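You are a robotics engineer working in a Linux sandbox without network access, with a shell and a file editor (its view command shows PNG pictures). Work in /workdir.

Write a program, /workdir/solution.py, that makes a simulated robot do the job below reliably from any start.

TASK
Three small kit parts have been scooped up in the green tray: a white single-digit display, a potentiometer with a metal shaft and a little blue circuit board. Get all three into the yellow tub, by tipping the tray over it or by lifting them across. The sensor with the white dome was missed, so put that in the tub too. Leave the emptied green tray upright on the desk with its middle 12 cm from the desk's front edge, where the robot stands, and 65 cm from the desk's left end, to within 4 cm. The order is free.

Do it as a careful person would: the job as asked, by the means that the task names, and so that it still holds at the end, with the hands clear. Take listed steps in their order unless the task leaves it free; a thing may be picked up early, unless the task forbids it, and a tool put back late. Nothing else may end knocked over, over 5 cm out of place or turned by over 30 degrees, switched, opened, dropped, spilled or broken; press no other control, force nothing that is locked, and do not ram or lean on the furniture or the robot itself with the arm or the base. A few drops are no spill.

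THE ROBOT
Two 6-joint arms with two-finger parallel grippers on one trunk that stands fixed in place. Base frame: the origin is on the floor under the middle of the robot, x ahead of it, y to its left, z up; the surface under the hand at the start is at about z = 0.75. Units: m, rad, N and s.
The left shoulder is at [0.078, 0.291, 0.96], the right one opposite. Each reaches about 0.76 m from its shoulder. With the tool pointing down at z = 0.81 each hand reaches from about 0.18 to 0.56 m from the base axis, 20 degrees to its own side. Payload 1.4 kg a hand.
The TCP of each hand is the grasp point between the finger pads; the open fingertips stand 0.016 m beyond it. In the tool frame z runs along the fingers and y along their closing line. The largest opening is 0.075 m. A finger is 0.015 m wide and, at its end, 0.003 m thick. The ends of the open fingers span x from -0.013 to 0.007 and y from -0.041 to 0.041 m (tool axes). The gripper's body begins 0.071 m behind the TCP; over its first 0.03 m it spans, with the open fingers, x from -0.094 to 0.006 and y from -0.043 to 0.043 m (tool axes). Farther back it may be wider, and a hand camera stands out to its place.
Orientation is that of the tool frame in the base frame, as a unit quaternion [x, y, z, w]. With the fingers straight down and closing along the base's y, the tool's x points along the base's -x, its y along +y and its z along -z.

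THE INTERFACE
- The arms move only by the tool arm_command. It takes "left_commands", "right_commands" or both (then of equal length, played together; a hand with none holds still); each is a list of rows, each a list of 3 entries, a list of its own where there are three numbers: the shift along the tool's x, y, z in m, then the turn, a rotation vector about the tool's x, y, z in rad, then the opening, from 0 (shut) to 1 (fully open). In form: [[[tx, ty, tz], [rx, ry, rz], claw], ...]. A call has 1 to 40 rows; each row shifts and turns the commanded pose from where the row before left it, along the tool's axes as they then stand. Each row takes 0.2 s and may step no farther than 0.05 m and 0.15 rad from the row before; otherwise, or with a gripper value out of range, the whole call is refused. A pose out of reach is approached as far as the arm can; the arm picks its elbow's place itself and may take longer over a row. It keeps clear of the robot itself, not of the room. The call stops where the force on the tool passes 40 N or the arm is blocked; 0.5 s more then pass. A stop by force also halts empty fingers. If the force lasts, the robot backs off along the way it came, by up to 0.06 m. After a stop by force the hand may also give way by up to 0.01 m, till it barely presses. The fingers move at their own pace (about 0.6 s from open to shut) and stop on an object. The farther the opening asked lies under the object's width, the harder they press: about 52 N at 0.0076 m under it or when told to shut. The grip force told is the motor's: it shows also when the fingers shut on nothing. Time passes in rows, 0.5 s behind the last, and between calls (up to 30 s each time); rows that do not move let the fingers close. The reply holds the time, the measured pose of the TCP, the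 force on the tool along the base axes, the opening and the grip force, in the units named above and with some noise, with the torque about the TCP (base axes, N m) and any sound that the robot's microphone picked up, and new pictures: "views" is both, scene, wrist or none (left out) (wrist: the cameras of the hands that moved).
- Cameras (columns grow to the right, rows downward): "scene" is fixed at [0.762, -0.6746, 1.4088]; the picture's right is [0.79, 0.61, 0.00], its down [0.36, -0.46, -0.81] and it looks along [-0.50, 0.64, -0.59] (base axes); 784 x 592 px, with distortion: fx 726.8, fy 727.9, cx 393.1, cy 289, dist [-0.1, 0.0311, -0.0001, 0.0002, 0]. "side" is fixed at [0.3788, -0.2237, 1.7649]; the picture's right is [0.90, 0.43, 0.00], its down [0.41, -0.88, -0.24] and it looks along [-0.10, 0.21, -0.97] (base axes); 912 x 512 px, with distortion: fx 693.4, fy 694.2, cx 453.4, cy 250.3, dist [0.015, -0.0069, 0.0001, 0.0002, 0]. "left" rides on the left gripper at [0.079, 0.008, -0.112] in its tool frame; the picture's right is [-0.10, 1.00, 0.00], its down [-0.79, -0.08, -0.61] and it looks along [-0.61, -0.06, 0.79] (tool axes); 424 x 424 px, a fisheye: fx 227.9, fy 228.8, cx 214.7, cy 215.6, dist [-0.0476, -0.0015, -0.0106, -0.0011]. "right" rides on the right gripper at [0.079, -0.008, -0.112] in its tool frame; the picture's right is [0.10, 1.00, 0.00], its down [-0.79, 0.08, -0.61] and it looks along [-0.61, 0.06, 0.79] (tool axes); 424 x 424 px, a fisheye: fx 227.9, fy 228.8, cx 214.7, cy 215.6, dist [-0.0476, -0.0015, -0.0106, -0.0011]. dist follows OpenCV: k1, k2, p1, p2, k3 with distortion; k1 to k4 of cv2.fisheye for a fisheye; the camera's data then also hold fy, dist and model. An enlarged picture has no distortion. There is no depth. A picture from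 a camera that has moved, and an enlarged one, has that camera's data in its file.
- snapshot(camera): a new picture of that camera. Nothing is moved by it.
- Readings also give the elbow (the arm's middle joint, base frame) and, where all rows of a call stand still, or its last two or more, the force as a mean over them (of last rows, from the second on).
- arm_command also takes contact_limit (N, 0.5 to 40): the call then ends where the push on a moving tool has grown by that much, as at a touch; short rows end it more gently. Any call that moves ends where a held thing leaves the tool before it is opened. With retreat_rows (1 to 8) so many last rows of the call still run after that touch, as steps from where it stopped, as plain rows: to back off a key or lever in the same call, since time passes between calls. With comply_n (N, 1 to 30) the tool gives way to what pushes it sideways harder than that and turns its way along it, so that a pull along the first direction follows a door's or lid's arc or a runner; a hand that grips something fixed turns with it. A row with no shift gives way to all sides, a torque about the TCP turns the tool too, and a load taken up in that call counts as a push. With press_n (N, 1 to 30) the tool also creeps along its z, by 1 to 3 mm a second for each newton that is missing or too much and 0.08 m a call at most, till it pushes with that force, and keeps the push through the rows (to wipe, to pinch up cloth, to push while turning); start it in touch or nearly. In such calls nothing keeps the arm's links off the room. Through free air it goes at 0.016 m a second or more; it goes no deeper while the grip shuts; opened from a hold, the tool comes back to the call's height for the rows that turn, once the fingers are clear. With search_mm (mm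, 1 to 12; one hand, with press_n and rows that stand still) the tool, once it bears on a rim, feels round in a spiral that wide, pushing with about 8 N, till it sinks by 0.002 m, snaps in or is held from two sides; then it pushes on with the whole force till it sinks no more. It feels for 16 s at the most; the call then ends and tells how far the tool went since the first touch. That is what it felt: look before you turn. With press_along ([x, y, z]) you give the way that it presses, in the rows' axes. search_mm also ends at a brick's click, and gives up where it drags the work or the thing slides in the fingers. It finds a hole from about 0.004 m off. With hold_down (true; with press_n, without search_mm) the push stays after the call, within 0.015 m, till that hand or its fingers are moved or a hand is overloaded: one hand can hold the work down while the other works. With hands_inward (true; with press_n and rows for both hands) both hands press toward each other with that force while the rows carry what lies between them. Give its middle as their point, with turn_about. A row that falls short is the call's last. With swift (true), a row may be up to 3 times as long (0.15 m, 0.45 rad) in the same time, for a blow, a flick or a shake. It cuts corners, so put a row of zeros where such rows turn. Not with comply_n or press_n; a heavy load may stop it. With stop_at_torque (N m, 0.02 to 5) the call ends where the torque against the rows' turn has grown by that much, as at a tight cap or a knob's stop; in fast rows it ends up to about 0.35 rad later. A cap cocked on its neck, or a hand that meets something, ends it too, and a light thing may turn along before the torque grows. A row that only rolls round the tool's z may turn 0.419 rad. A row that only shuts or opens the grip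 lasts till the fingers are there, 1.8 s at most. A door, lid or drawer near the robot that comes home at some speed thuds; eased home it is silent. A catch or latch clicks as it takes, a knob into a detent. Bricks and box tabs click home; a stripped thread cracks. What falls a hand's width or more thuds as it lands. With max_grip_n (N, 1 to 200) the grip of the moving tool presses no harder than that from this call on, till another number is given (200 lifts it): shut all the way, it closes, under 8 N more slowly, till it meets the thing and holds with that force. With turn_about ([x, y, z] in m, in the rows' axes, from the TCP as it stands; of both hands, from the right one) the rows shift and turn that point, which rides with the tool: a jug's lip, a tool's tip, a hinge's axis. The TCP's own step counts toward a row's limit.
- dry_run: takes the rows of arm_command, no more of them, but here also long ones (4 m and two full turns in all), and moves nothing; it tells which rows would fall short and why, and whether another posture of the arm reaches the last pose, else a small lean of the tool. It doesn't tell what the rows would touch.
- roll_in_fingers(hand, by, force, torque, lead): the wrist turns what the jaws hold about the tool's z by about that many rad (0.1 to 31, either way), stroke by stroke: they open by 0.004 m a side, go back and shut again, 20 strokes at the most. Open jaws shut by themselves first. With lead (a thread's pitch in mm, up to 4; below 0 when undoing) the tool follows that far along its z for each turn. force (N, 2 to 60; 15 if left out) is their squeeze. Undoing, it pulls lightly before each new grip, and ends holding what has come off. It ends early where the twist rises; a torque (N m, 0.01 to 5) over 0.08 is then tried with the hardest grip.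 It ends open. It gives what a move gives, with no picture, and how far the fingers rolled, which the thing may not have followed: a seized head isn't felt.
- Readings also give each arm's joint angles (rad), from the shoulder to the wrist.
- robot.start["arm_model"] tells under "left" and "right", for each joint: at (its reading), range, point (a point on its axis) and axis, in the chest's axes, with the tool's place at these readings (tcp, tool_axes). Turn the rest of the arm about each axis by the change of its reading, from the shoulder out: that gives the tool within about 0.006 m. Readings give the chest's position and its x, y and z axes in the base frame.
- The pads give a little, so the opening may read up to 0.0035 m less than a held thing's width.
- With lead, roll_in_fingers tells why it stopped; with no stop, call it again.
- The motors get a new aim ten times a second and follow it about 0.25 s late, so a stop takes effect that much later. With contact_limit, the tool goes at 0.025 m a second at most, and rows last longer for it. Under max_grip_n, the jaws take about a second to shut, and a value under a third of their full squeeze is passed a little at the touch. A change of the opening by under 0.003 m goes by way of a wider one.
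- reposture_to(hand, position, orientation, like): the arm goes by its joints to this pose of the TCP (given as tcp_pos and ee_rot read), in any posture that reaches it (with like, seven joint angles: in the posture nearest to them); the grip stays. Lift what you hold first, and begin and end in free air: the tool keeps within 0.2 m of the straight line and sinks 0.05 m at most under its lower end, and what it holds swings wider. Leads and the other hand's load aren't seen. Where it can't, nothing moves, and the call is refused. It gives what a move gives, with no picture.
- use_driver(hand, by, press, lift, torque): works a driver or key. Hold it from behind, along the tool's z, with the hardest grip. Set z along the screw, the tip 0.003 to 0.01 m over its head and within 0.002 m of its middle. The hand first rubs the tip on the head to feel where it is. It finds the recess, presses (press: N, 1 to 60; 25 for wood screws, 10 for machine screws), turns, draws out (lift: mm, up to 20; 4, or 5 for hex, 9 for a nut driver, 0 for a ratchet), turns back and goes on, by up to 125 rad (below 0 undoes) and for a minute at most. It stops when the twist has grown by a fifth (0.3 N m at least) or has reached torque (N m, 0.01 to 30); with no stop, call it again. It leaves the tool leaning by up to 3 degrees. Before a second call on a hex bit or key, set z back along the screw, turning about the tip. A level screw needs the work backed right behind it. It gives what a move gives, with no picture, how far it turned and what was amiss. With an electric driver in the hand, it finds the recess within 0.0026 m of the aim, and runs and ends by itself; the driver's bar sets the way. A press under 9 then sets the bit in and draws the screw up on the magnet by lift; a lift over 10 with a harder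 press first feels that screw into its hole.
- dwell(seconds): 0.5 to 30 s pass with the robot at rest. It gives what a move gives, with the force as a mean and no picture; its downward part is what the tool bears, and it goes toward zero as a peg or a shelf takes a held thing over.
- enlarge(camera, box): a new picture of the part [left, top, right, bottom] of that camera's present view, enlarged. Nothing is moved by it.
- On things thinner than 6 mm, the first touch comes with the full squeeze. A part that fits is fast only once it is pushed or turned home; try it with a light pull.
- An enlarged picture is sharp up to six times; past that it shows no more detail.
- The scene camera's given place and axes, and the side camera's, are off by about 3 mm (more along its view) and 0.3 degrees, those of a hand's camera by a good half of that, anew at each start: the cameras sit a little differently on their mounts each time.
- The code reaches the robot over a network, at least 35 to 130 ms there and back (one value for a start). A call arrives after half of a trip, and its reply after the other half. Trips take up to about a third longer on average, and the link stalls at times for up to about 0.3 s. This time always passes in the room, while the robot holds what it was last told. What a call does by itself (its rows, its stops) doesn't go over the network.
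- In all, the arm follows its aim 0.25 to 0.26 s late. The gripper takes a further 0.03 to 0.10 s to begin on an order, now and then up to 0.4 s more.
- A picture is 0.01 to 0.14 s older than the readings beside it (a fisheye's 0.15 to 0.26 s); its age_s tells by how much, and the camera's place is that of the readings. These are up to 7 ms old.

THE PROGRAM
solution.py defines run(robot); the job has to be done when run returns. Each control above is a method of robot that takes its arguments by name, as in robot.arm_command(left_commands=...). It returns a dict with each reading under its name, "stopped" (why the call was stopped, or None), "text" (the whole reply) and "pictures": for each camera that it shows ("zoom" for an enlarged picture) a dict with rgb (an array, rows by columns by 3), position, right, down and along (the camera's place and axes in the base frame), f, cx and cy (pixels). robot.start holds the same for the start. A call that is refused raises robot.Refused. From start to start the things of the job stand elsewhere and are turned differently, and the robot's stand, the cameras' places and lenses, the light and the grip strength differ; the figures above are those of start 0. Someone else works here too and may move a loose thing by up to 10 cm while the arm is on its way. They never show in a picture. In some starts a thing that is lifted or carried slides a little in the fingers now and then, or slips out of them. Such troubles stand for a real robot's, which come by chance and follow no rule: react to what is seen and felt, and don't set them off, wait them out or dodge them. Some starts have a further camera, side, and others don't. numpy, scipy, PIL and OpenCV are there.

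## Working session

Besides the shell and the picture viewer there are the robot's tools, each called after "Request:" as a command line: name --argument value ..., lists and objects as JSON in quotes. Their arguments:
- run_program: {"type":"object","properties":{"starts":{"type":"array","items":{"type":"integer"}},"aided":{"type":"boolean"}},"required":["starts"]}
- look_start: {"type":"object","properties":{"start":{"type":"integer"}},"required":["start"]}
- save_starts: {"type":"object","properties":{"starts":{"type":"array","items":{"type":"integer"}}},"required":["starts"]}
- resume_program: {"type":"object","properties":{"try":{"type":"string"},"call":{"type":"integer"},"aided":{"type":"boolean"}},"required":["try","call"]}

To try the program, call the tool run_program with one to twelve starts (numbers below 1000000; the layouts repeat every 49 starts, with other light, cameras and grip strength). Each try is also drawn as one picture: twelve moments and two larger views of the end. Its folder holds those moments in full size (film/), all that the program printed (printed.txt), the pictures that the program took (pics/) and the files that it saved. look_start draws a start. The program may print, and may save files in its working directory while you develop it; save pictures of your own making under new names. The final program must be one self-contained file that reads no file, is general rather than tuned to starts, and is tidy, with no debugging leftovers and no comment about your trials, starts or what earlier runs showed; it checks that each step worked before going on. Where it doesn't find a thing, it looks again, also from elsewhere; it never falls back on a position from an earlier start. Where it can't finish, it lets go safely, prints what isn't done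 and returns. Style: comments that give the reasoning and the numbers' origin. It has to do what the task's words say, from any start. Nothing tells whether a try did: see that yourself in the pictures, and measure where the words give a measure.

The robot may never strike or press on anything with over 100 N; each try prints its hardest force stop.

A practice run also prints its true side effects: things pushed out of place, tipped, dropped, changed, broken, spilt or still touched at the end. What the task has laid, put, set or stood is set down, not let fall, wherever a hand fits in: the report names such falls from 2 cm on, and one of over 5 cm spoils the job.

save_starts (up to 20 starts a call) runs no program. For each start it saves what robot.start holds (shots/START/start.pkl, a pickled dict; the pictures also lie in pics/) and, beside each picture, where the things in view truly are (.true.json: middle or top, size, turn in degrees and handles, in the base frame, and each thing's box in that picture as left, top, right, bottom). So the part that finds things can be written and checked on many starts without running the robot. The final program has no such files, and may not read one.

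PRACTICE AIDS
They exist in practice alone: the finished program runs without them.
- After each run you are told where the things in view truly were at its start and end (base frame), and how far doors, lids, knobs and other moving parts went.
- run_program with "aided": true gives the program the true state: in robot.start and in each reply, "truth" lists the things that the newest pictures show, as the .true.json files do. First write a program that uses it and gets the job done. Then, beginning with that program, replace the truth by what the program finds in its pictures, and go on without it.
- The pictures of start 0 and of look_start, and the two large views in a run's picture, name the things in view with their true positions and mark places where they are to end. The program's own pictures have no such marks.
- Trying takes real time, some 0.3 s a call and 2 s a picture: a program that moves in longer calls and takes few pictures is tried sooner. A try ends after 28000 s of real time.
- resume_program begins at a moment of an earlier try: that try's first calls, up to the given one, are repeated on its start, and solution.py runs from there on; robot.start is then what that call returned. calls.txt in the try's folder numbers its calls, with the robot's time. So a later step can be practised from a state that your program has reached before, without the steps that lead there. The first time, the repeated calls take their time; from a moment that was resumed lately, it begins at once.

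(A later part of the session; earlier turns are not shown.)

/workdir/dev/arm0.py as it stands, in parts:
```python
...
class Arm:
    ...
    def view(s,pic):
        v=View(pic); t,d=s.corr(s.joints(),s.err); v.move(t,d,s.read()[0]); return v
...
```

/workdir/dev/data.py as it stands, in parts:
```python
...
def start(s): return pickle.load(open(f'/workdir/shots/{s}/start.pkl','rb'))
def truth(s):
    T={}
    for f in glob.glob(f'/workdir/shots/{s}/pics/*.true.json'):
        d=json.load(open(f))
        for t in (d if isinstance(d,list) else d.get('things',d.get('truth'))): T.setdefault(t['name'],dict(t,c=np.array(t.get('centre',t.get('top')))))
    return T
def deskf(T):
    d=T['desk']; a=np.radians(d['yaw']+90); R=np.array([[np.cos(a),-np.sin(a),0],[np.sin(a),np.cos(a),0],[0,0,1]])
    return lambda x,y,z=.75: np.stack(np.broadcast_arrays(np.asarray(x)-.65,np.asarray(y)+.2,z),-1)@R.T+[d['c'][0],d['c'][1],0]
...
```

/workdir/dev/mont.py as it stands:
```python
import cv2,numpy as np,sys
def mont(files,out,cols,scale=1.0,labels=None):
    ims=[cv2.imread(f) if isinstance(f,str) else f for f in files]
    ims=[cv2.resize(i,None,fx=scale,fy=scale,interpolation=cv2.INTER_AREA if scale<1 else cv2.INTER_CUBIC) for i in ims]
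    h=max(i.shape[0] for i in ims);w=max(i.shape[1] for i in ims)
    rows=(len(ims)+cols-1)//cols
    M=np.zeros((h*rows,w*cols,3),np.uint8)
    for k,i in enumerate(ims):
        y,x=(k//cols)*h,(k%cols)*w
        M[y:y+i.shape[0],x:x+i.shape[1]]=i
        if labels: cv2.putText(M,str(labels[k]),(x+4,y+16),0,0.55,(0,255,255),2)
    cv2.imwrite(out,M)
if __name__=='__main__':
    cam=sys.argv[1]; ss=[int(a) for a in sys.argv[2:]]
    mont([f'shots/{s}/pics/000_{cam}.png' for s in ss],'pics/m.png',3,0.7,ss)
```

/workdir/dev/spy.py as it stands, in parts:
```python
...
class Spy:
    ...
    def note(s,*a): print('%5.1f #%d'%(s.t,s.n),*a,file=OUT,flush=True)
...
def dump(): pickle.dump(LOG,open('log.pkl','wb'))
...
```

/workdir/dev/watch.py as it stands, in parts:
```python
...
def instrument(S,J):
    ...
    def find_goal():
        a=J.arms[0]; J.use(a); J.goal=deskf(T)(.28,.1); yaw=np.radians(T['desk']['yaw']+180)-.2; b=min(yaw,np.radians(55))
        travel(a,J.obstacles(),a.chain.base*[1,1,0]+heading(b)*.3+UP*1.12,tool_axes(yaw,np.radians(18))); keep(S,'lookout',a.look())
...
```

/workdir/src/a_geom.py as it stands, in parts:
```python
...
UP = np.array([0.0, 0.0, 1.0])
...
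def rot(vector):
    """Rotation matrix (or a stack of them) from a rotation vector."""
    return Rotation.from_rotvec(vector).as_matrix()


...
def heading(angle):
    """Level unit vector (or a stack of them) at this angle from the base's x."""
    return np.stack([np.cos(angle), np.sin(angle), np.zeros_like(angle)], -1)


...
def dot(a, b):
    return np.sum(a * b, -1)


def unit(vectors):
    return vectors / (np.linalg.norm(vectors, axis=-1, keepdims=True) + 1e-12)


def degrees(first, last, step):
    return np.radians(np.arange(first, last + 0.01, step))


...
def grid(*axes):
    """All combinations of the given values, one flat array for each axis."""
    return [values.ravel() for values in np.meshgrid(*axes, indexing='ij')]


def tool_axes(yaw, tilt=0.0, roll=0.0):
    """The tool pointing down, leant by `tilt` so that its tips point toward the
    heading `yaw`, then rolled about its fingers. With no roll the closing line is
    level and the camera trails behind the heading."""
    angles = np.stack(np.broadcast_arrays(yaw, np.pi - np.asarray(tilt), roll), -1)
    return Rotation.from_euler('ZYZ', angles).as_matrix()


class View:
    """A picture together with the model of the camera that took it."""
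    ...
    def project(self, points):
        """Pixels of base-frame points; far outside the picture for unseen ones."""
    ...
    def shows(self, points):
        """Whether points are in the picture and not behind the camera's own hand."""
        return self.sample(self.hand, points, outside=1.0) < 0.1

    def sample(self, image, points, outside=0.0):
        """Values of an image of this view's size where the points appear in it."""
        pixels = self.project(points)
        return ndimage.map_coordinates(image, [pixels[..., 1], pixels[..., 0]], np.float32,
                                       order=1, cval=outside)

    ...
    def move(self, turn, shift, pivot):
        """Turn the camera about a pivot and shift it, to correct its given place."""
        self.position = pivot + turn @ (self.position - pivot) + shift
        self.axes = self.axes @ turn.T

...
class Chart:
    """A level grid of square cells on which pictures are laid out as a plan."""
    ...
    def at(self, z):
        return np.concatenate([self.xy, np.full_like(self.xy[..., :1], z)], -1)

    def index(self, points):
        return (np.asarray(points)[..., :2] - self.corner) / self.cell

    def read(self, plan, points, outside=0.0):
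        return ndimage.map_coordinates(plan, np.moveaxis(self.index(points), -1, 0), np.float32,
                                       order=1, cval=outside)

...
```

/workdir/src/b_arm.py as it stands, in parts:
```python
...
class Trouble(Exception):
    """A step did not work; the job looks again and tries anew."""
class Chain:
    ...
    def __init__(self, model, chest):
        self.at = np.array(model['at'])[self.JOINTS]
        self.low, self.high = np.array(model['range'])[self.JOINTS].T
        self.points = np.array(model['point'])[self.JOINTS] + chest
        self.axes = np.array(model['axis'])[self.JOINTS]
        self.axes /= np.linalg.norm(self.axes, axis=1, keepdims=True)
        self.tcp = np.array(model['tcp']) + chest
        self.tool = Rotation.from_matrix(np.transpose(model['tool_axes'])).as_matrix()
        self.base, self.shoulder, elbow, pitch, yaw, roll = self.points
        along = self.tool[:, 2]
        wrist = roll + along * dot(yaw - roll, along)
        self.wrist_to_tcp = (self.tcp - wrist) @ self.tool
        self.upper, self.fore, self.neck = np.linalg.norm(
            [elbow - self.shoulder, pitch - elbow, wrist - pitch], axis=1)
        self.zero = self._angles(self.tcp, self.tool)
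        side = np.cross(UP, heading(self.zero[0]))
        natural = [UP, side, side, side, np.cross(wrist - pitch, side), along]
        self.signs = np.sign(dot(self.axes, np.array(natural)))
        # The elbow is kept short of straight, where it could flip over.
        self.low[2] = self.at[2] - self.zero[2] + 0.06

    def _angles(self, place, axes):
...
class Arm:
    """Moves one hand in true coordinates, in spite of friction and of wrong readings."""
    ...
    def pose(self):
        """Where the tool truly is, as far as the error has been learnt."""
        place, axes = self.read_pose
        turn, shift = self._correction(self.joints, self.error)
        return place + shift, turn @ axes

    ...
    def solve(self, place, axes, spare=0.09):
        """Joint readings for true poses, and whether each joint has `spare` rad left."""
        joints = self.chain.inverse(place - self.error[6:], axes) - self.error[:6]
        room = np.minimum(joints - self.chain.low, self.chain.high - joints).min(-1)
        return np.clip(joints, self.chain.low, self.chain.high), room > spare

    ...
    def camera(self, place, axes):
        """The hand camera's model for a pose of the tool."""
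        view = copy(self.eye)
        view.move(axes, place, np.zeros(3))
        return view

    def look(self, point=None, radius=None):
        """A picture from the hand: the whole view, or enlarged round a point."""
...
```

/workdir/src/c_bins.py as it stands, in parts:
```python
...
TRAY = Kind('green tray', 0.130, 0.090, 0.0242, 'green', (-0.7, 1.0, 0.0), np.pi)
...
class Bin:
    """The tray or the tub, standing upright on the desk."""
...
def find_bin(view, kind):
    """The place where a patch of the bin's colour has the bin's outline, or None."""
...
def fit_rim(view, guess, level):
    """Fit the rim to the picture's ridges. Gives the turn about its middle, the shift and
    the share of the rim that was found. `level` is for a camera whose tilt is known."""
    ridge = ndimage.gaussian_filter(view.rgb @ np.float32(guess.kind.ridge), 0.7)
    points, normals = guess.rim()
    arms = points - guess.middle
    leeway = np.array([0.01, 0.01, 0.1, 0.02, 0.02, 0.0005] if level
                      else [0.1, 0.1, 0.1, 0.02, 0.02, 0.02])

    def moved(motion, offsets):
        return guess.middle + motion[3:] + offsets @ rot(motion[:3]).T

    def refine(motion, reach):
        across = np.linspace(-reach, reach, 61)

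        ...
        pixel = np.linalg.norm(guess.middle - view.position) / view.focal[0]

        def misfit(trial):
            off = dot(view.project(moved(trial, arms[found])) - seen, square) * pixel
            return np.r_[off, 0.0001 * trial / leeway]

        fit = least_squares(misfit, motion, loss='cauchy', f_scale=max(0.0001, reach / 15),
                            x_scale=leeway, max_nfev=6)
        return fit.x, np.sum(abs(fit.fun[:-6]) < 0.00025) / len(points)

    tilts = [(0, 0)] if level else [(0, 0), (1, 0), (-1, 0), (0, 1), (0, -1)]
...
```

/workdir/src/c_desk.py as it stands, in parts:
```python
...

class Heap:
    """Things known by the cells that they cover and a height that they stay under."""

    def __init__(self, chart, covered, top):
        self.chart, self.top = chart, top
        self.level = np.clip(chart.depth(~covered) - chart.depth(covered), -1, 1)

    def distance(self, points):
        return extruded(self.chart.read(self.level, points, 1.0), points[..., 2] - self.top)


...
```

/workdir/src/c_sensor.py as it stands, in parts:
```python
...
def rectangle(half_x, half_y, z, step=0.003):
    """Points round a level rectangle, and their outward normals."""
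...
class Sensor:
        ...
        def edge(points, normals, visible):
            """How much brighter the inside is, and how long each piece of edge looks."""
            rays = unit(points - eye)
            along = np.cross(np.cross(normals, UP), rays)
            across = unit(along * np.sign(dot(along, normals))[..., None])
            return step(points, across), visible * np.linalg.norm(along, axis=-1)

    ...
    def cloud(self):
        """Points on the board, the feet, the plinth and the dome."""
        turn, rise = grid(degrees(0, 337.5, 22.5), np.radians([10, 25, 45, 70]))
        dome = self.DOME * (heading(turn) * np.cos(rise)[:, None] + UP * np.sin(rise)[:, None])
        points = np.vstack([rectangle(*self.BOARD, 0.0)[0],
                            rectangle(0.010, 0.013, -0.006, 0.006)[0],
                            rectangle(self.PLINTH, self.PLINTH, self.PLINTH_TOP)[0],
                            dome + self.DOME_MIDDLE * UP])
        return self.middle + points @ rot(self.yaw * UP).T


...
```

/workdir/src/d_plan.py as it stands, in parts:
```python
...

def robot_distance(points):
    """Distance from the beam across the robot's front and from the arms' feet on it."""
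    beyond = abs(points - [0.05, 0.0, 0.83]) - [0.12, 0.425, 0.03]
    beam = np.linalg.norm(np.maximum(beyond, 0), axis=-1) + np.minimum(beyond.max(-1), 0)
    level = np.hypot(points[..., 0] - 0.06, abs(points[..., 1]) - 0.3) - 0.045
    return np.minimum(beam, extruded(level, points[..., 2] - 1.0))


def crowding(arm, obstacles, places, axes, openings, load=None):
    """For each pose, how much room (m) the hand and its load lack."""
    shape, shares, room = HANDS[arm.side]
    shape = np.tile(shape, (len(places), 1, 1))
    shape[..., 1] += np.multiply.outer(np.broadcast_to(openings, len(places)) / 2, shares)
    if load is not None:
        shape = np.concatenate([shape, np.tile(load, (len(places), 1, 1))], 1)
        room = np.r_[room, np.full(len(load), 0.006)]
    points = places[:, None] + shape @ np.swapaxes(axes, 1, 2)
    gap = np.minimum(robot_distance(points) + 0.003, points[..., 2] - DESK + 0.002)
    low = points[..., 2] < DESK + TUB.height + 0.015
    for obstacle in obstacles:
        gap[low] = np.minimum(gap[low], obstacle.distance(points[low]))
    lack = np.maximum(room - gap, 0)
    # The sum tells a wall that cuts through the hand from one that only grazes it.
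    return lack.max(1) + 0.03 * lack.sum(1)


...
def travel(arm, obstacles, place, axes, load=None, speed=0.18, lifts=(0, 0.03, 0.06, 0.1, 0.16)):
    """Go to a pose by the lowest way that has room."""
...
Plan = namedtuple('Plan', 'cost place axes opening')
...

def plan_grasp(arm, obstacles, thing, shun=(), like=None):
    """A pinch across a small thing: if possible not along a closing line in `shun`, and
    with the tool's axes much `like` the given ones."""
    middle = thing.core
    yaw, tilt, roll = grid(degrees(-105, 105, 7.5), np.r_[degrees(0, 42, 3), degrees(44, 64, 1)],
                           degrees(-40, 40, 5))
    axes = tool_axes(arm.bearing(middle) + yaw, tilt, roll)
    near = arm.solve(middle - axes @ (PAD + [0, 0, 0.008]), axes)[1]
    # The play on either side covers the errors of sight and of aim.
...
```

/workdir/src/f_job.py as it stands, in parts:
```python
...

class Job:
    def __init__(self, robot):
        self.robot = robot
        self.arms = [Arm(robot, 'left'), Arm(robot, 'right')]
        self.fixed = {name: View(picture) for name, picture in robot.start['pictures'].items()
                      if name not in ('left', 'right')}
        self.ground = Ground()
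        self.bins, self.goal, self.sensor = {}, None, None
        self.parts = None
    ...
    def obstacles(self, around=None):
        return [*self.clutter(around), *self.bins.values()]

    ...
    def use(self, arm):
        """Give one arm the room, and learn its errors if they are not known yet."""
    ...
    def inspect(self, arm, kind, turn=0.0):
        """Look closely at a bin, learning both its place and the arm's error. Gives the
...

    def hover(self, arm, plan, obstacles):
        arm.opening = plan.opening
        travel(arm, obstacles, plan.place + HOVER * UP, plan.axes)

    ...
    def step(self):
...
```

View /tmp/a.png

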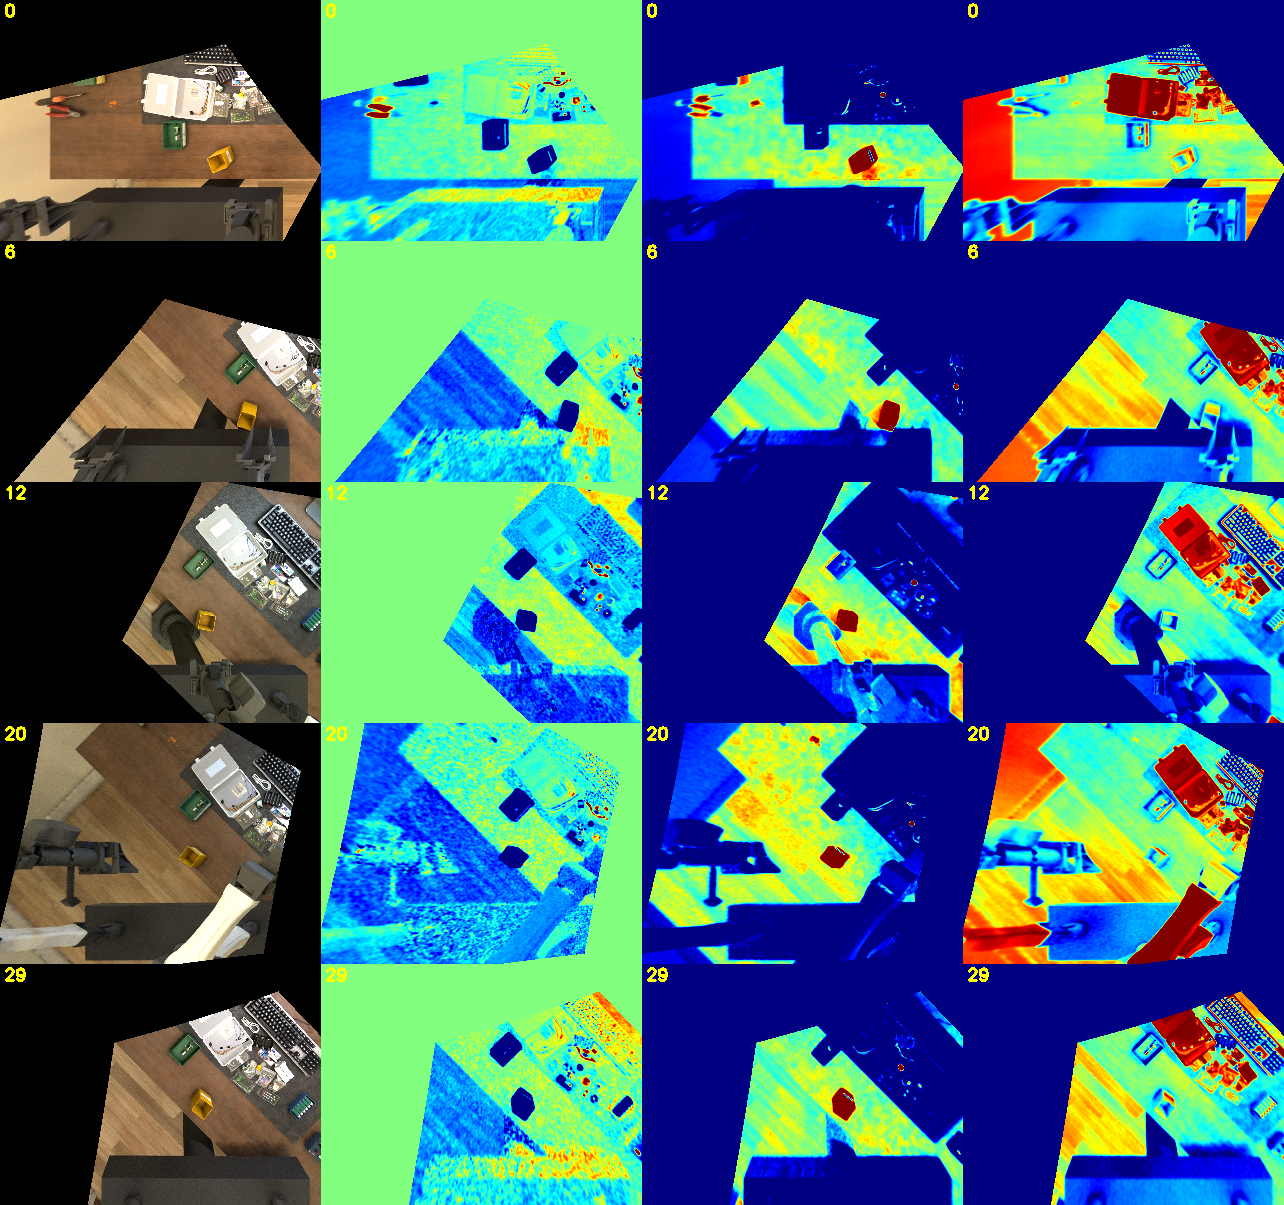

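```bash
cd /workdir; python - <<'E'
import re
p='src/d_plan.py'; s=open(p).read()
a=s.index('def robot_distance'); b=s.index('def crowding')
fn=s[a:b]; s=s[:a]+s[b:]; open(p,'w').write(s)
p='src/c_desk.py'; s=open(p).read()
s=s.replace('class Heap:',fn+'class Heap:')
s+='''

# A straight edge of the desk: the heading that leads from it onto the desk, a point on
# it, and the length (m) over which it showed.
Edge = namedtuple('Edge', 'inward point length')


def desk_colour(view, near):
    """For each pixel, from 0 to 1, how much it is like the wood round a place on the desk."""
    colours = view.colours
    red, blue = (ndimage.gaussian_filter(image, 1.0) for image in (colours.red, colours.blue))
    around = Chart(near, 0.12, 0.004).at(DESK)
    around = around[view.sample(np.float32(colours.wood), around) > 0.9]
    if len(around) < 50:
        return np.zeros_like(red)
    usual = np.median([view.sample(red, around), view.sample(blue, around)], 1)
    tint = unit(usual)
    # Floor and walls are yellower than the desk by 0.06 to 0.1, and the robot is far paler.
    redder = blue * tint[0] - red * tint[1]
    deeper = (red - usual[0]) * tint[0] + (blue - usual[1]) * tint[1]
    return np.clip((redder + 0.07) / 0.06, 0, 1) * np.clip((deeper + 0.25) / 0.1, 0, 1)


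def find_edge(view, desk, inside, headings, along):
    """The straight line, up to 1 m from a place `inside`, that best parts the desk's colour
    from all else. `along` is the stretch of it that counts, leftward from that place."""
    back, band = np.arange(0.02, 1.0, 0.003), 8
    along = np.arange(*along, 0.008)[:, None]
    best = Edge(None, None, 0.0)
    for inward in headings:
        line = np.r_[inside[:2], DESK] + along * heading(inward + np.pi / 2)
        points = line - back[:, None, None] * heading(inward)
        # The robot's beam has straight edges too, so what lies behind it is left out.
        to_eye = (view.position - points) / (view.position[2] - DESK)
        seen = view.shows(points) & np.all([robot_distance(points + rise * to_eye) > 0.012
                                            for rise in (0.05, 0.08, 0.11)], 0)
        steps = ndimage.correlate1d(view.sample(desk, points),
                                    np.repeat([1, 0, -1], [band, 1, band]) / band, 0)
        steps *= ndimage.minimum_filter1d(seen, 2 * band + 1, 0, mode='constant')
        lengths = 0.008 * steps.sum(1)
        if lengths.max() > best.length:
            point = np.r_[inside[:2], DESK] - back[lengths.argmax()] * heading(inward)
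            best = Edge(inward, point, lengths.max())
    return best


def find_front(view, desk, tray):
    """The desk's front edge, which runs between the robot and the tray."""
    rough = find_edge(view, desk, tray.middle, degrees(-72, 72, 4), (-0.6, 0.6))
    if rough.inward is None:
        return rough
    return find_edge(view, desk, tray.middle, rough.inward + degrees(-3, 3, 0.5), (-0.6, 0.6))
'''
open(p,'w').write(s)
E
cd dev; cat > t43.py <<'E'
from data import *
from c_desk import *
import time
for s in range(0,60):
    st=start(s); T=truth(s); D=deskf(T); out=[]; t=time.time()
    tray=Bin(TRAY,T['parts tray']['c'],0); yaw=np.radians(T['desk']['yaw']+90)
    for c in('scene','side'):
        v=View(st['pictures'][c]); e=find_front(v,desk_colour(v,tray.middle),tray)
        out.append('%s %.2f %5.1f %5.1f'%(c,e.length,np.degrees(e.inward-yaw),1000*(e.point-D(.16,0))@heading(yaw)) if e.inward is not None else 'none')
    print(s,*out,'%.1fs'%(time.time()-t),end=' | ' if s%2==0 else '\n')
E
python t43.py
```

```text
0 scene 1.02   0.0  -1.0 side 0.21 -56.0 147.0 3.9s | 1 scene 0.87  -0.5  11.0 side 0.57  -0.5  -1.0 3.8s
2 scene 0.87   0.5   2.0 side 0.20 -67.5 152.0 3.4s | 3 scene 0.72   0.5   2.0 side 0.58   0.5  -1.0 3.4s
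4 scene 0.88   0.0   8.0 side 0.66   0.0   2.0 4.0s | 5 scene 1.07  -0.5   5.0 side 0.85  -0.5   2.0 4.3s
6 scene 0.55  -0.5   5.6 side 0.40  -0.5  -0.4 4.0s | 7 scene 1.09   0.0   5.0 side 0.59   0.0   2.0 4.0s
8 scene 0.63  -0.5  -3.0 side 0.56  -0.5   0.0 4.0s | 9 scene 1.09  -0.5  -1.0 side 0.58   0.0   2.0 4.8s
10 scene 0.74   0.0   0.0 side 0.23 -63.5 149.1 4.2s | 11 scene 1.03   0.0   9.0 side 0.65   0.0   0.0 4.3s
12 scene 0.43  -0.5   4.9 side 0.51   0.0  -1.1 3.6s | 13 scene 1.10   0.0  -4.0 side 0.85   0.0   2.0 3.5s
14 scene 0.51   0.5  10.9 side 0.38  -0.5  -1.1 4.1s | 15 scene 1.00   0.0  -4.0 side 0.79   0.0  -1.0 3.8s
16 scene 0.34  -0.5   1.9 side 0.14  -2.0 140.0 3.8s | 17 scene 0.62   0.0  14.0 side 0.07 -61.5 183.8 3.9s
18 scene 0.32   0.0  -0.4 side 0.31  -0.5  -0.4 4.2s | 19 scene 0.87  -0.5  -1.0 side 0.72   0.0   2.0 4.1s
20 scene 0.73   0.0   1.9 side 0.22  -7.0  42.3 4.0s | 21 scene 0.49  -0.5  -1.1 side 0.41  -0.5  -1.1 3.8s
22 scene 0.95   0.0  12.0 side 0.60  -0.5   3.0 3.7s | 23 scene 0.74   0.0   6.0 side 0.62   0.0  -3.0 3.3s
24 scene 1.03   0.0   5.0 side 0.70  -0.5   2.0 3.6s | 25 scene 0.89  -0.5   9.0 side 0.54   0.5  -3.0 3.4s
26 scene 0.38   0.5   5.0 side 0.86   0.0   2.0 3.0s | 27 scene 0.94   0.0   8.0 side 0.20 -57.5 145.5 3.4s
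28 scene 0.22  85.5 173.8 side 0.62   0.0   5.6 3.4s | 29 scene 0.59  -0.5   2.6 side 0.45   0.0   2.6 3.5s
30 scene 0.77   0.0  14.0 side 0.71   0.0   5.0 3.5s | 31 scene 0.67   0.0  -0.4 side 0.45   0.0  -3.4 3.6s
32 scene 0.51   2.5   5.2 side 0.51   0.0  -1.0 3.6s | 33 scene 0.34  -0.5   5.6 side 0.39  -0.5  -0.4 4.5s
34 scene 0.81   0.0   0.0 side 0.59  -0.5   0.0 4.0s | 35 scene 0.63   0.0  11.0 side 0.17  71.0  13.5 3.9s
36 scene 0.34   1.0   5.6 side 0.42   0.0  -0.4 3.7s | 37 scene 1.04  -0.5  14.0 side 0.12 -50.5 158.2 4.2s
38 scene 1.04   0.0   2.0 side 0.77   0.0  -4.0 3.7s | 39 scene 0.37   1.0   5.6 side 0.32   0.5   2.6 4.1s
40 scene 0.50  -0.5   2.6 side 0.61   0.0   2.6 3.7s | 41 scene 0.39   0.0  -1.1 side 0.32   1.5  -1.0 4.1s
42 scene 0.59   0.0  11.0 side 0.21  49.0   2.4 3.1s | 43 scene 0.71   1.0   5.0 side 0.09  -1.5 -336.8 3.8s
44 scene 1.03   0.0  -7.0 side 0.59   0.0  -1.0 3.0s | 45 scene 0.71   0.0  -1.0 side 0.71   0.0  -1.0 3.3s
46 scene 0.59   0.0  -0.4 side 0.41   0.0   2.6 3.0s | 47 scene 0.85  -0.5   8.0 side 0.46   0.0   2.0 3.1s
48 scene 0.60   0.0  -1.1 side 0.48   0.0   1.9 3.0s | 49 scene 0.79   0.0   8.0 side 0.12 -48.5 163.1 2.9s
50 scene 0.82   0.0  -1.0 side 0.74   0.0  -1.0 2.8s | 51 scene 1.02   0.0   8.0 side 0.12 -75.0 180.2 2.7s
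52 scene 0.65   0.0  -7.0 side 0.62   0.0   5.0 3.0s | 53 scene 1.03   0.0   5.0 side 0.58   0.5  -1.0 2.9s
54 scene 0.60   0.0   2.0 side 0.68  -0.5   5.0 3.9s | 55 scene 0.52   0.5  -0.4 side 0.21  52.0 126.1 3.7s
56 scene 1.01  -0.5   5.0 side 0.61   0.0  -1.0 3.7s | 57 scene 0.72   0.0  -3.0 side 0.58   0.0   0.0 3.6s
58 scene 0.72   0.0  -4.0 side 0.89   0.5   5.0 3.6s | 59 scene 0.35   0.0  12.0 side 0.16 -26.5 -77.5 3.5s
```

```bash
cd /workdir; python - <<'E'
def sub(p,a,b,n=1):
    s=open(p).read(); assert s.count(a)>=1,(p,a); open(p,'w').write(s.replace(a,b) if n==0 else s.replace(a,b,n))
sub('src/b_arm.py','''        # The elbow is kept short of straight, where it could flip over.
        self.low[2] = self.at[2] - self.zero[2] + 0.06
''','''        # Near a straight elbow the force reckoned from the motors is unsound and can stop
        # the arm in free air, so the elbow always keeps some bend.
        self.low[2] = self.at[2] - self.zero[2] + 0.21
''')
sub('src/c_sensor.py','''rectangle(0.010, 0.013, -0.006, 0.006)[0],
''','''rectangle(0.010, 0.013, -0.006, 0.006)[0],
                            rectangle(0.010, 0.013, -self.FEET, 0.012)[0],
''')
sub('src/c_bins.py','''        return fit.x, np.sum(abs(fit.fun[:-6]) < 0.00025) / len(points)
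''','''        # Two parallel sides alone would leave the bin free to slide along them.
        fitting = np.flatnonzero(found)[abs(fit.fun[:-6]) < 0.00025]
        return fit.x, min(sides[fitting].sum() / sides.sum() for sides in (ends, ~ends))
''')
sub('src/c_bins.py','''    arms = points - guess.middle
''','''    arms, ends = points - guess.middle, abs(normals @ guess.axes[:, 0]) > 0.5
''')
sub('src/d_plan.py','''def plan_grasp(''','''def plan_lookout(arm, front, points):
    """A high pose over the desk's front edge from which the camera sees all the points."""
    bearing, span, height, turn, tilt = grid(degrees(-30, 80, 10), np.linspace(0.2, 0.55, 8),
                                             np.linspace(1.05, 1.2, 4), degrees(-45, 45, 15),
                                             degrees(-20, 20, 10))
    axes = tool_axes(front.inward + turn, tilt)
    places = arm.chain.base * [1, 1, 0] + span[:, None] * heading(bearing) + height[:, None] * UP
    costs = 15 * abs((places - front.point) @ heading(front.inward) - 0.15) + abs(tilt) + abs(turn)
    for point in points:
        sight = np.einsum('ni,nij->nj', point - places, axes) - arm.eye.position
        off_axis = np.arccos(unit(sight) @ arm.eye.axes[2])
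        behind_fingers = (-sight[:, 0] > 0.35 * sight[:, 2]) & (abs(sight[:, 1]) < 0.7 * sight[:, 2])
        costs += 10 * dot(sight, sight) + 30 * np.maximum(off_axis - 0.8, 0) + 5 * behind_fingers
    best = np.where(arm.solve(places, axes, spare=0.2)[1], costs, np.inf).argmin()
    return Plan(costs[best], places[best], axes[best], arm.FULL_OPENING)


def plan_grasp(''')
sub('src/f_job.py','''    def hover(self''','''    def find_goal(self):
        """Measure the tray's goal from the desk's edges. The left hand looks from between
        the tray and the left end; with both in one picture, its own tilt drops out."""
        arm = self.arms[0]
        self.use(arm)
        tray = self.bins[TRAY]
        front = max((find_front(view, desk_colour(view, tray.middle), tray)
                     for view in (*self.fixed.values(), arm.look())), key=lambda edge: edge.length)
        if front.inward is None:
            raise Trouble("the desk's front edge was not seen")
        for expected in (FROM_LEFT, FROM_LEFT + 0.2, FROM_LEFT - 0.2):
            far = front.point + 0.08 * heading(front.inward) + expected * heading(front.inward + np.pi / 2)
            plan = plan_lookout(arm, front, [tray.middle, far])
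            travel(arm, self.obstacles(), plan.place, plan.axes)
            view = arm.look()
            seen = find_bin(view, TRAY)
            turn = seen and np.cross(*unit(np.array([seen.middle, tray.middle]) - view.position))
            if not seen or np.linalg.norm(turn) > np.radians(5):
                tray = self.bins[TRAY] = self.inspect(arm, TRAY) and self.bins[TRAY]
                continue
            view.move(rot(turn), np.zeros(3), view.position)
            desk = desk_colour(view, tray.middle)
            near_front = find_front(view, desk, tray)
            self.dbg = front, near_front, turn
            front = near_front if near_front.length > 0.3 else front
            abreast = front.point + FROM_FRONT * heading(front.inward)
            # Farther than 0.2 m from the front, tools lie across the desk's end.
            end = find_edge(view, desk, abreast, front.inward - np.pi / 2 + degrees(-3, 3, 1), (-0.11, 0.08))
            self.dbg += (end,)
            if front.length > 0.3 and end.length > 0.08:
                self.goal = abreast + ((np.linalg.norm(end.point - abreast) - FROM_LEFT)
                                       * heading(front.inward + np.pi / 2))
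                return
        raise Trouble("the desk's edges were not seen")

    def hover(self''')
sub('src/f_job.py','class Job:','FROM_FRONT, FROM_LEFT = 0.12, 0.65\n\n\nclass Job:')
E
cat > dev/goal.py <<'E'
from watch import *
def run(robot):
    S=Spy(robot); J=Job(S); T=S.T; instrument(S,J); mm=lambda x:(np.asarray(x)*1000).round()
    try:
        J.step(); J.find_goal()
        D=deskf(T); yaw=np.radians(T['desk']['yaw']+90); off=J.bins[TRAY].middle-T['parts tray']['c']; R=rot(UP*yaw)
        f,n,turn,e=J.dbg; a=J.arms[0]
        print('goal err',mm((J.goal-D(.28,.1))@R)[:2],'tray err',mm(off@R)[:2],'turn',np.degrees(turn).round(1),'fixed %.2f %.0f near %.2f %.0f %.1f end %.2f'%(f.length,mm((f.point-D(.16,0))@R)[0],n.length,mm((n.point-D(.16,0))@R)[0],np.degrees(n.inward-yaw),e.length),a.pose[0].round(2))
    except Exception: S.note(traceback.format_exc()); print('CRASH',traceback.format_exc()[-300:])
    dump()
E
printf "import sys; sys.path.insert(0,'/workdir/dev')\nfrom goal import run\n" > solution.py
cd dev; cat t23.py; cat t13.py | head -40; cat > t44.py <<'E'
from data import *
from f_job import *
class R: pass
for s in (0,8,6,14,12,29):
    r=R(); r.start=start(s); T=truth(s); D=deskf(T); a=Arm(r,'left'); yaw=np.radians(T['desk']['yaw']+90)
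    f=Edge(yaw,D(.16,.11),1); pts=[T['parts tray']['c'],D(.24,.76)]
    p=plan_lookout(a,f,pts); v=a.camera(p.place,p.axes); print(s,round(p.cost,1),p.place.round(2),a.solve(p.place,p.axes)[0].round(2),v.project(np.array(pts+[D(.16,.75),D(.16,.2)])).round().ravel())
E
python t44.py
```

```text
from t13 import *
import warnings; warnings.simplefilter('ignore')
for s in map(int,sys.argv[1:]):
    t0=time.time();st=start(s);T=truth(s);f=deskf(T); a=Arm(R_(st),'right'); y0=np.radians(T['desk']['yaw']+90)
    S=Sensor(np.r_[f(.619,-.107,.7623),y0+np.radians(-34)],1); G=Ground(); G.add(View(st['pictures']['scene']));G.add(View(st['pictures']['side']))
    gs=plan_grasp(a,G.heaps(np.linalg.norm((WORKSPACE.at(0)-S.middle)[...,:2],axis=-1)<.029),S)
    H=HANDS['right'][0]; cam=(H[H[:,0]>.06]@gs.axes.T+gs.place)[:,2].min()
    print('%2d'%s,eul(gs,a),'o%.0f'%(gs.opening*1000),'%.0fs'%(time.time()-t0),((S.core-gs.place)@gs.axes*1000).round(1),'cam %.3f'%cam)
from data import *
from d_plan import *
import time
def box(c,yaw,L,W,H,z0):
    x,y,z=grid(np.arange(-L/2,L/2+1e-4,.002),np.arange(-W/2,W/2+1e-4,.002),np.arange(0,H,.003)); return np.c_[x,y,z]@rot(UP*yaw).T+[c[0],c[1],z0]
def rect(chart,c,yaw,L,W): return (abs((chart.xy-c[:2])@rot(UP*yaw)[:2,:2])<[L/2,W/2]).all(-1)
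def clutter(T):
    f=deskf(T); y0=np.radians(T['desk']['yaw']+90); W=WORKSPACE; D=np.radians
    low=rect(W,f(.53,-.109),y0,.1,.08)|rect(W,f(.479,-.214),y0,.075,.127)|rect(W,f(.553,-.199),y0,.08,.067)|rect(W,f(.683,-.123),y0+D(27),.068,.062)|rect(W,f(.56,-.28),y0,.2,.16)
    return [Heap(W,low,.77),Heap(W,rect(W,f(.572,.001),y0+D(-7),.188,.15)|rect(W,f(.592,.164),y0+D(-7),.188,.17),.789)]
def eul(p,a): 
    e=Rotation.from_matrix(p.axes).as_euler('ZYZ'); return '%5.1f y%4.0f t%3.0f r%4.0f'%(p.cost,np.degrees(wrap(e[0]-a.bearing(p.place))),180-np.degrees(e[1]),np.degrees(e[2]))
class R_:
    def __init__(s,st): s.start=st
if __name__=='__main__':
  import warnings; warnings.simplefilter('ignore')
  for s in map(int,sys.argv[1:]):
    t0=time.time();st=start(s);T=truth(s);f=deskf(T); arms=[Arm(R_(st),x) for x in('left','right')]
    tray=Bin(TRAY,T['parts tray']['c'],np.radians(T['parts tray']['yaw'])); tub=Bin(TUB,T['spent cell tub']['c'],np.radians(T['spent cell tub']['yaw']))
    ob=clutter(T); goal=f(.28,.1); y0=np.radians(T['desk']['yaw']+90); t2=Bin(TRAY,goal,tray.yaw)
    sens=box(f(.619,-.107),y0+np.radians(-34),.024,.032,.02,.752); board=box(f(.325,.09),y0,.028,.022,.013,.753)
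    for a in arms:
        sh=plan_shift(a,ob+[tub],[],tray,goal)[0]; g=plan_grasp(a,ob+[tub,t2],board,.753); gs=plan_grasp(a,ob+[tub,t2],sens,.752)
        load=box([0,0],0,.028,.022,.013,.002); r=plan_release(a,ob+[tub,t2],tub,load,.03,.014)
        print('%2d'%s,a.side[0],' | '.join(n+' '+(eul(p,a) if p.place is not None else ' '*21) for n,p in(('shift',sh),('board',g),('sens',gs),('rel',r))),'%.0fs'%(time.time()-t0))
0 10.3 [0.31 0.3  1.05] [ 0.03 -0.18  1.7   1.32  1.75  0.53] [    91.     74.    385.    136.    401.    117. -10000. -10000.]
8 8.2 [0.34 0.4  1.05] [-0.34 -0.01  1.55  1.26  1.63  0.17] [ 85. 104. 369. 151. 386. 131. 169.   0.]
6 10.2 [0.41 0.1  1.05] [0.52 0.4  1.06 1.34 1.57 0.  ] [106. 152. 379. 141. 391. 118. 144.  50.]
14 11.7 [0.36 0.12 1.05] [0.53 0.18 1.34 1.28 1.66 0.26] [105. 153. 350. 183. 367. 166. 174.  67.]
12 19.9 [0.39 0.18 1.05] [0.35 0.18 1.34 1.27 1.6  0.09] [181. 178. 372. 202. 386. 190. 265. 113.]
29 19.3 [0.4  0.24 1.05] [ 0.17  0.18  1.34  1.27  1.54 -0.09] [182. 172. 375. 199. 389. 186. 269. 105.]
```

```bash
cd /workdir; python - <<'E'
def sub(p,a,b,n=1):
    s=open(p).read(); assert s.count(a)>=1,(p,a); open(p,'w').write(s.replace(a,b) if n==0 else s.replace(a,b,n))
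s=open('src/d_plan.py').read(); a=s.index('def plan_lookout'); b=s.index('def plan_grasp')
s=s[:a]+'''def plan_lookout(arm, front, points):
    """A high pose over the desk's front edge from which the camera sees two points."""
    bearing, span, height, turn, tilt = grid(degrees(-30, 80, 10), np.linspace(0.2, 0.55, 8),
                                             np.linspace(1.05, 1.2, 4), degrees(-45, 45, 15),
                                             degrees(-20, 20, 10))
    axes = tool_axes(front.inward + turn, tilt)
    places = arm.chain.base * [1, 1, 0] + span[:, None] * heading(bearing) + height[:, None] * UP
    sights = (points - places[:, None]) @ axes - arm.eye.position
    ahead, aside, down = np.moveaxis(sights * [-1, 1, 1], -1, 0)
    behind_fingers = (ahead > 0.35 * down) & (abs(aside) < 0.7 * down)
    near_border = np.maximum(np.arccos(unit(sights) @ arm.eye.axes[2]) - 0.8, 0)
    # High up and as far from one point as from the other, a wrong place matters least.
    costs = (10 * abs(np.diff(np.log(dot(sights, sights)))[:, 0]) - 10 * height + abs(tilt) + abs(turn)
             + 10 * abs((places - front.point) @ heading(front.inward) - 0.15)
             + (5 * behind_fingers + 30 * near_border).sum(1))
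    best = np.where(arm.solve(places, axes, spare=0.2)[1], costs, np.inf).argmin()
    return Plan(costs[best], places[best], axes[best], arm.FULL_OPENING)


'''+s[b:]
open('src/d_plan.py','w').write(s)
sub('src/f_job.py','plan_lookout(arm, front, [tray.middle, far])','plan_lookout(arm, front, np.array([tray.middle, far]))')
sub('dev/t44.py',"pts=[T['parts tray']['c'],D(.24,.76)]","pts=np.array([T['parts tray']['c'],D(.24,.76)])")
sub('dev/t44.py',"np.array(pts+[D(.16,.75),D(.16,.2)])","np.vstack([pts,D(.16,.75),D(.16,.2)])")
E
cd dev; python t44.py; python t23.py 8 11 25 1 7 22 0
```

```text
0 -4.0 [0.28 0.43 1.05] [-0.54 -0.19  1.72  1.28  1.48 -0.26] [    53.    116.    370.     93. -10000. -10000. -10000. -10000.]
8 -8.0 [0.29 0.49 1.05] [-0.72  0.    1.54  1.29  1.42 -0.44] [ 72. 145. 363. 125. 375.  98.  98.  43.]
6 -4.2 [0.41 0.1  1.05] [0.52 0.4  1.06 1.34 1.57 0.  ] [106. 152. 379. 141. 391. 118. 144.  50.]
14 -1.8 [0.41 0.3  1.05] [-0.01  0.18  1.34  1.28  1.48 -0.26] [ 52. 167. 297. 185. 313. 166.  85.  92.]
12 3.3 [0.36 0.47 1.05] [-0.55  0.2   1.31  1.32  1.39 -0.52] [ 64. 193. 256. 233. 271. 223. 114. 149.]
29 4.3 [0.36 0.48 1.05] [-0.55  0.2   1.31  1.32  1.39 -0.52] [ 81. 189. 275. 231. 291. 221. 142. 144.]
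 8  33.1 y  15 t 58 r -20 o36 1s [ 1.8 -1.  11.5] cam 0.754
11  31.1 y  15 t 58 r -20 o40 1s [ 2.3 -1.  11.9] cam 0.755
25  32.2 y  15 t 58 r -20 o40 1s [ 2.3 -1.  11.9] cam 0.755
 1  17.2 y  23 t 54 r -20 o35 1s [ 2.5 -1.1  9.9] cam 0.764
 7  11.1 y  23 t 50 r -10 o38 1s [-1.  -0.4  9.8] cam 0.769
22   7.4 y  30 t 50 r  -5 o39 1s [-2.1 -0.2  8.9] cam 0.767
 0   2.7 y  45 t 36 r  10 o38 0s [-0.3  0.3  7.9] cam 0.804
```

```bash
cd /workdir/dev; python - <<'E'
from data import *
T=truth(0)
for n,t in T.items():
    if np.linalg.norm(t['c'][:2]-[.55,-.15])<.2 and 'key' not in n: print(n,t['c'],t.get('size'),t.get('yaw'))
print(list(T))
E
grep -h -E "approach|fingers" ../runs/016_start{8,11,23}/notes.txt
```

```text
motion sensor [ 0.619 -0.107  0.764] [0.025, 0.032, 0.024] -34.0
desk [ 0.65  -0.2    0.375] [1.9, 0.98, 0.75] -90.0
['motion sensor', 'spent cell tub', 'motor driver board', 'single-digit display', 'potentiometer', 'parts tray', 'desk', 'remote right key', 'remote three key', 'remote six key', 'remote nine key', 'remote hash key', 'remote up key', 'remote ok key', 'remote down key', 'remote two key']
 62.1 #38 approach right True  21.7 y  15 t 55 r -20 o 37.5 err [-1.2  0.4 -3. ]
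 66.7 #41   fingers 0.0 0.0228
 88.5 #58 approach right True   0.2 y   7 t 15 r  -0 o 31.8 err [0.4 0.2 4.1]
 90.3 #59   fingers 0.0318 0.0316
 51.3 #35 approach right True  22.2 y  15 t 55 r -25 o 34.5 err [-0.2  0.5  1. ]
 55.5 #38   fingers 0.0 0.023
 74.3 #52 approach right True   1.3 y  37 t 20 r   0 o 32.0 err [-0.1  1.3  3.1]
 76.5 #53   fingers 0.032 0.032
 58.5 #41 approach right True  22.2 y  15 t 55 r -20 o 38.8 err [-1.8 -0.8 -3.9]
 62.7 #44   fingers 0.0 0.023
 82.6 #59 approach right True   0.7 y  38 t 15 r  -0 o 32.0 err [-0.3 -0.1  0.8]
 84.3 #60   fingers 0.032 0.0321
```

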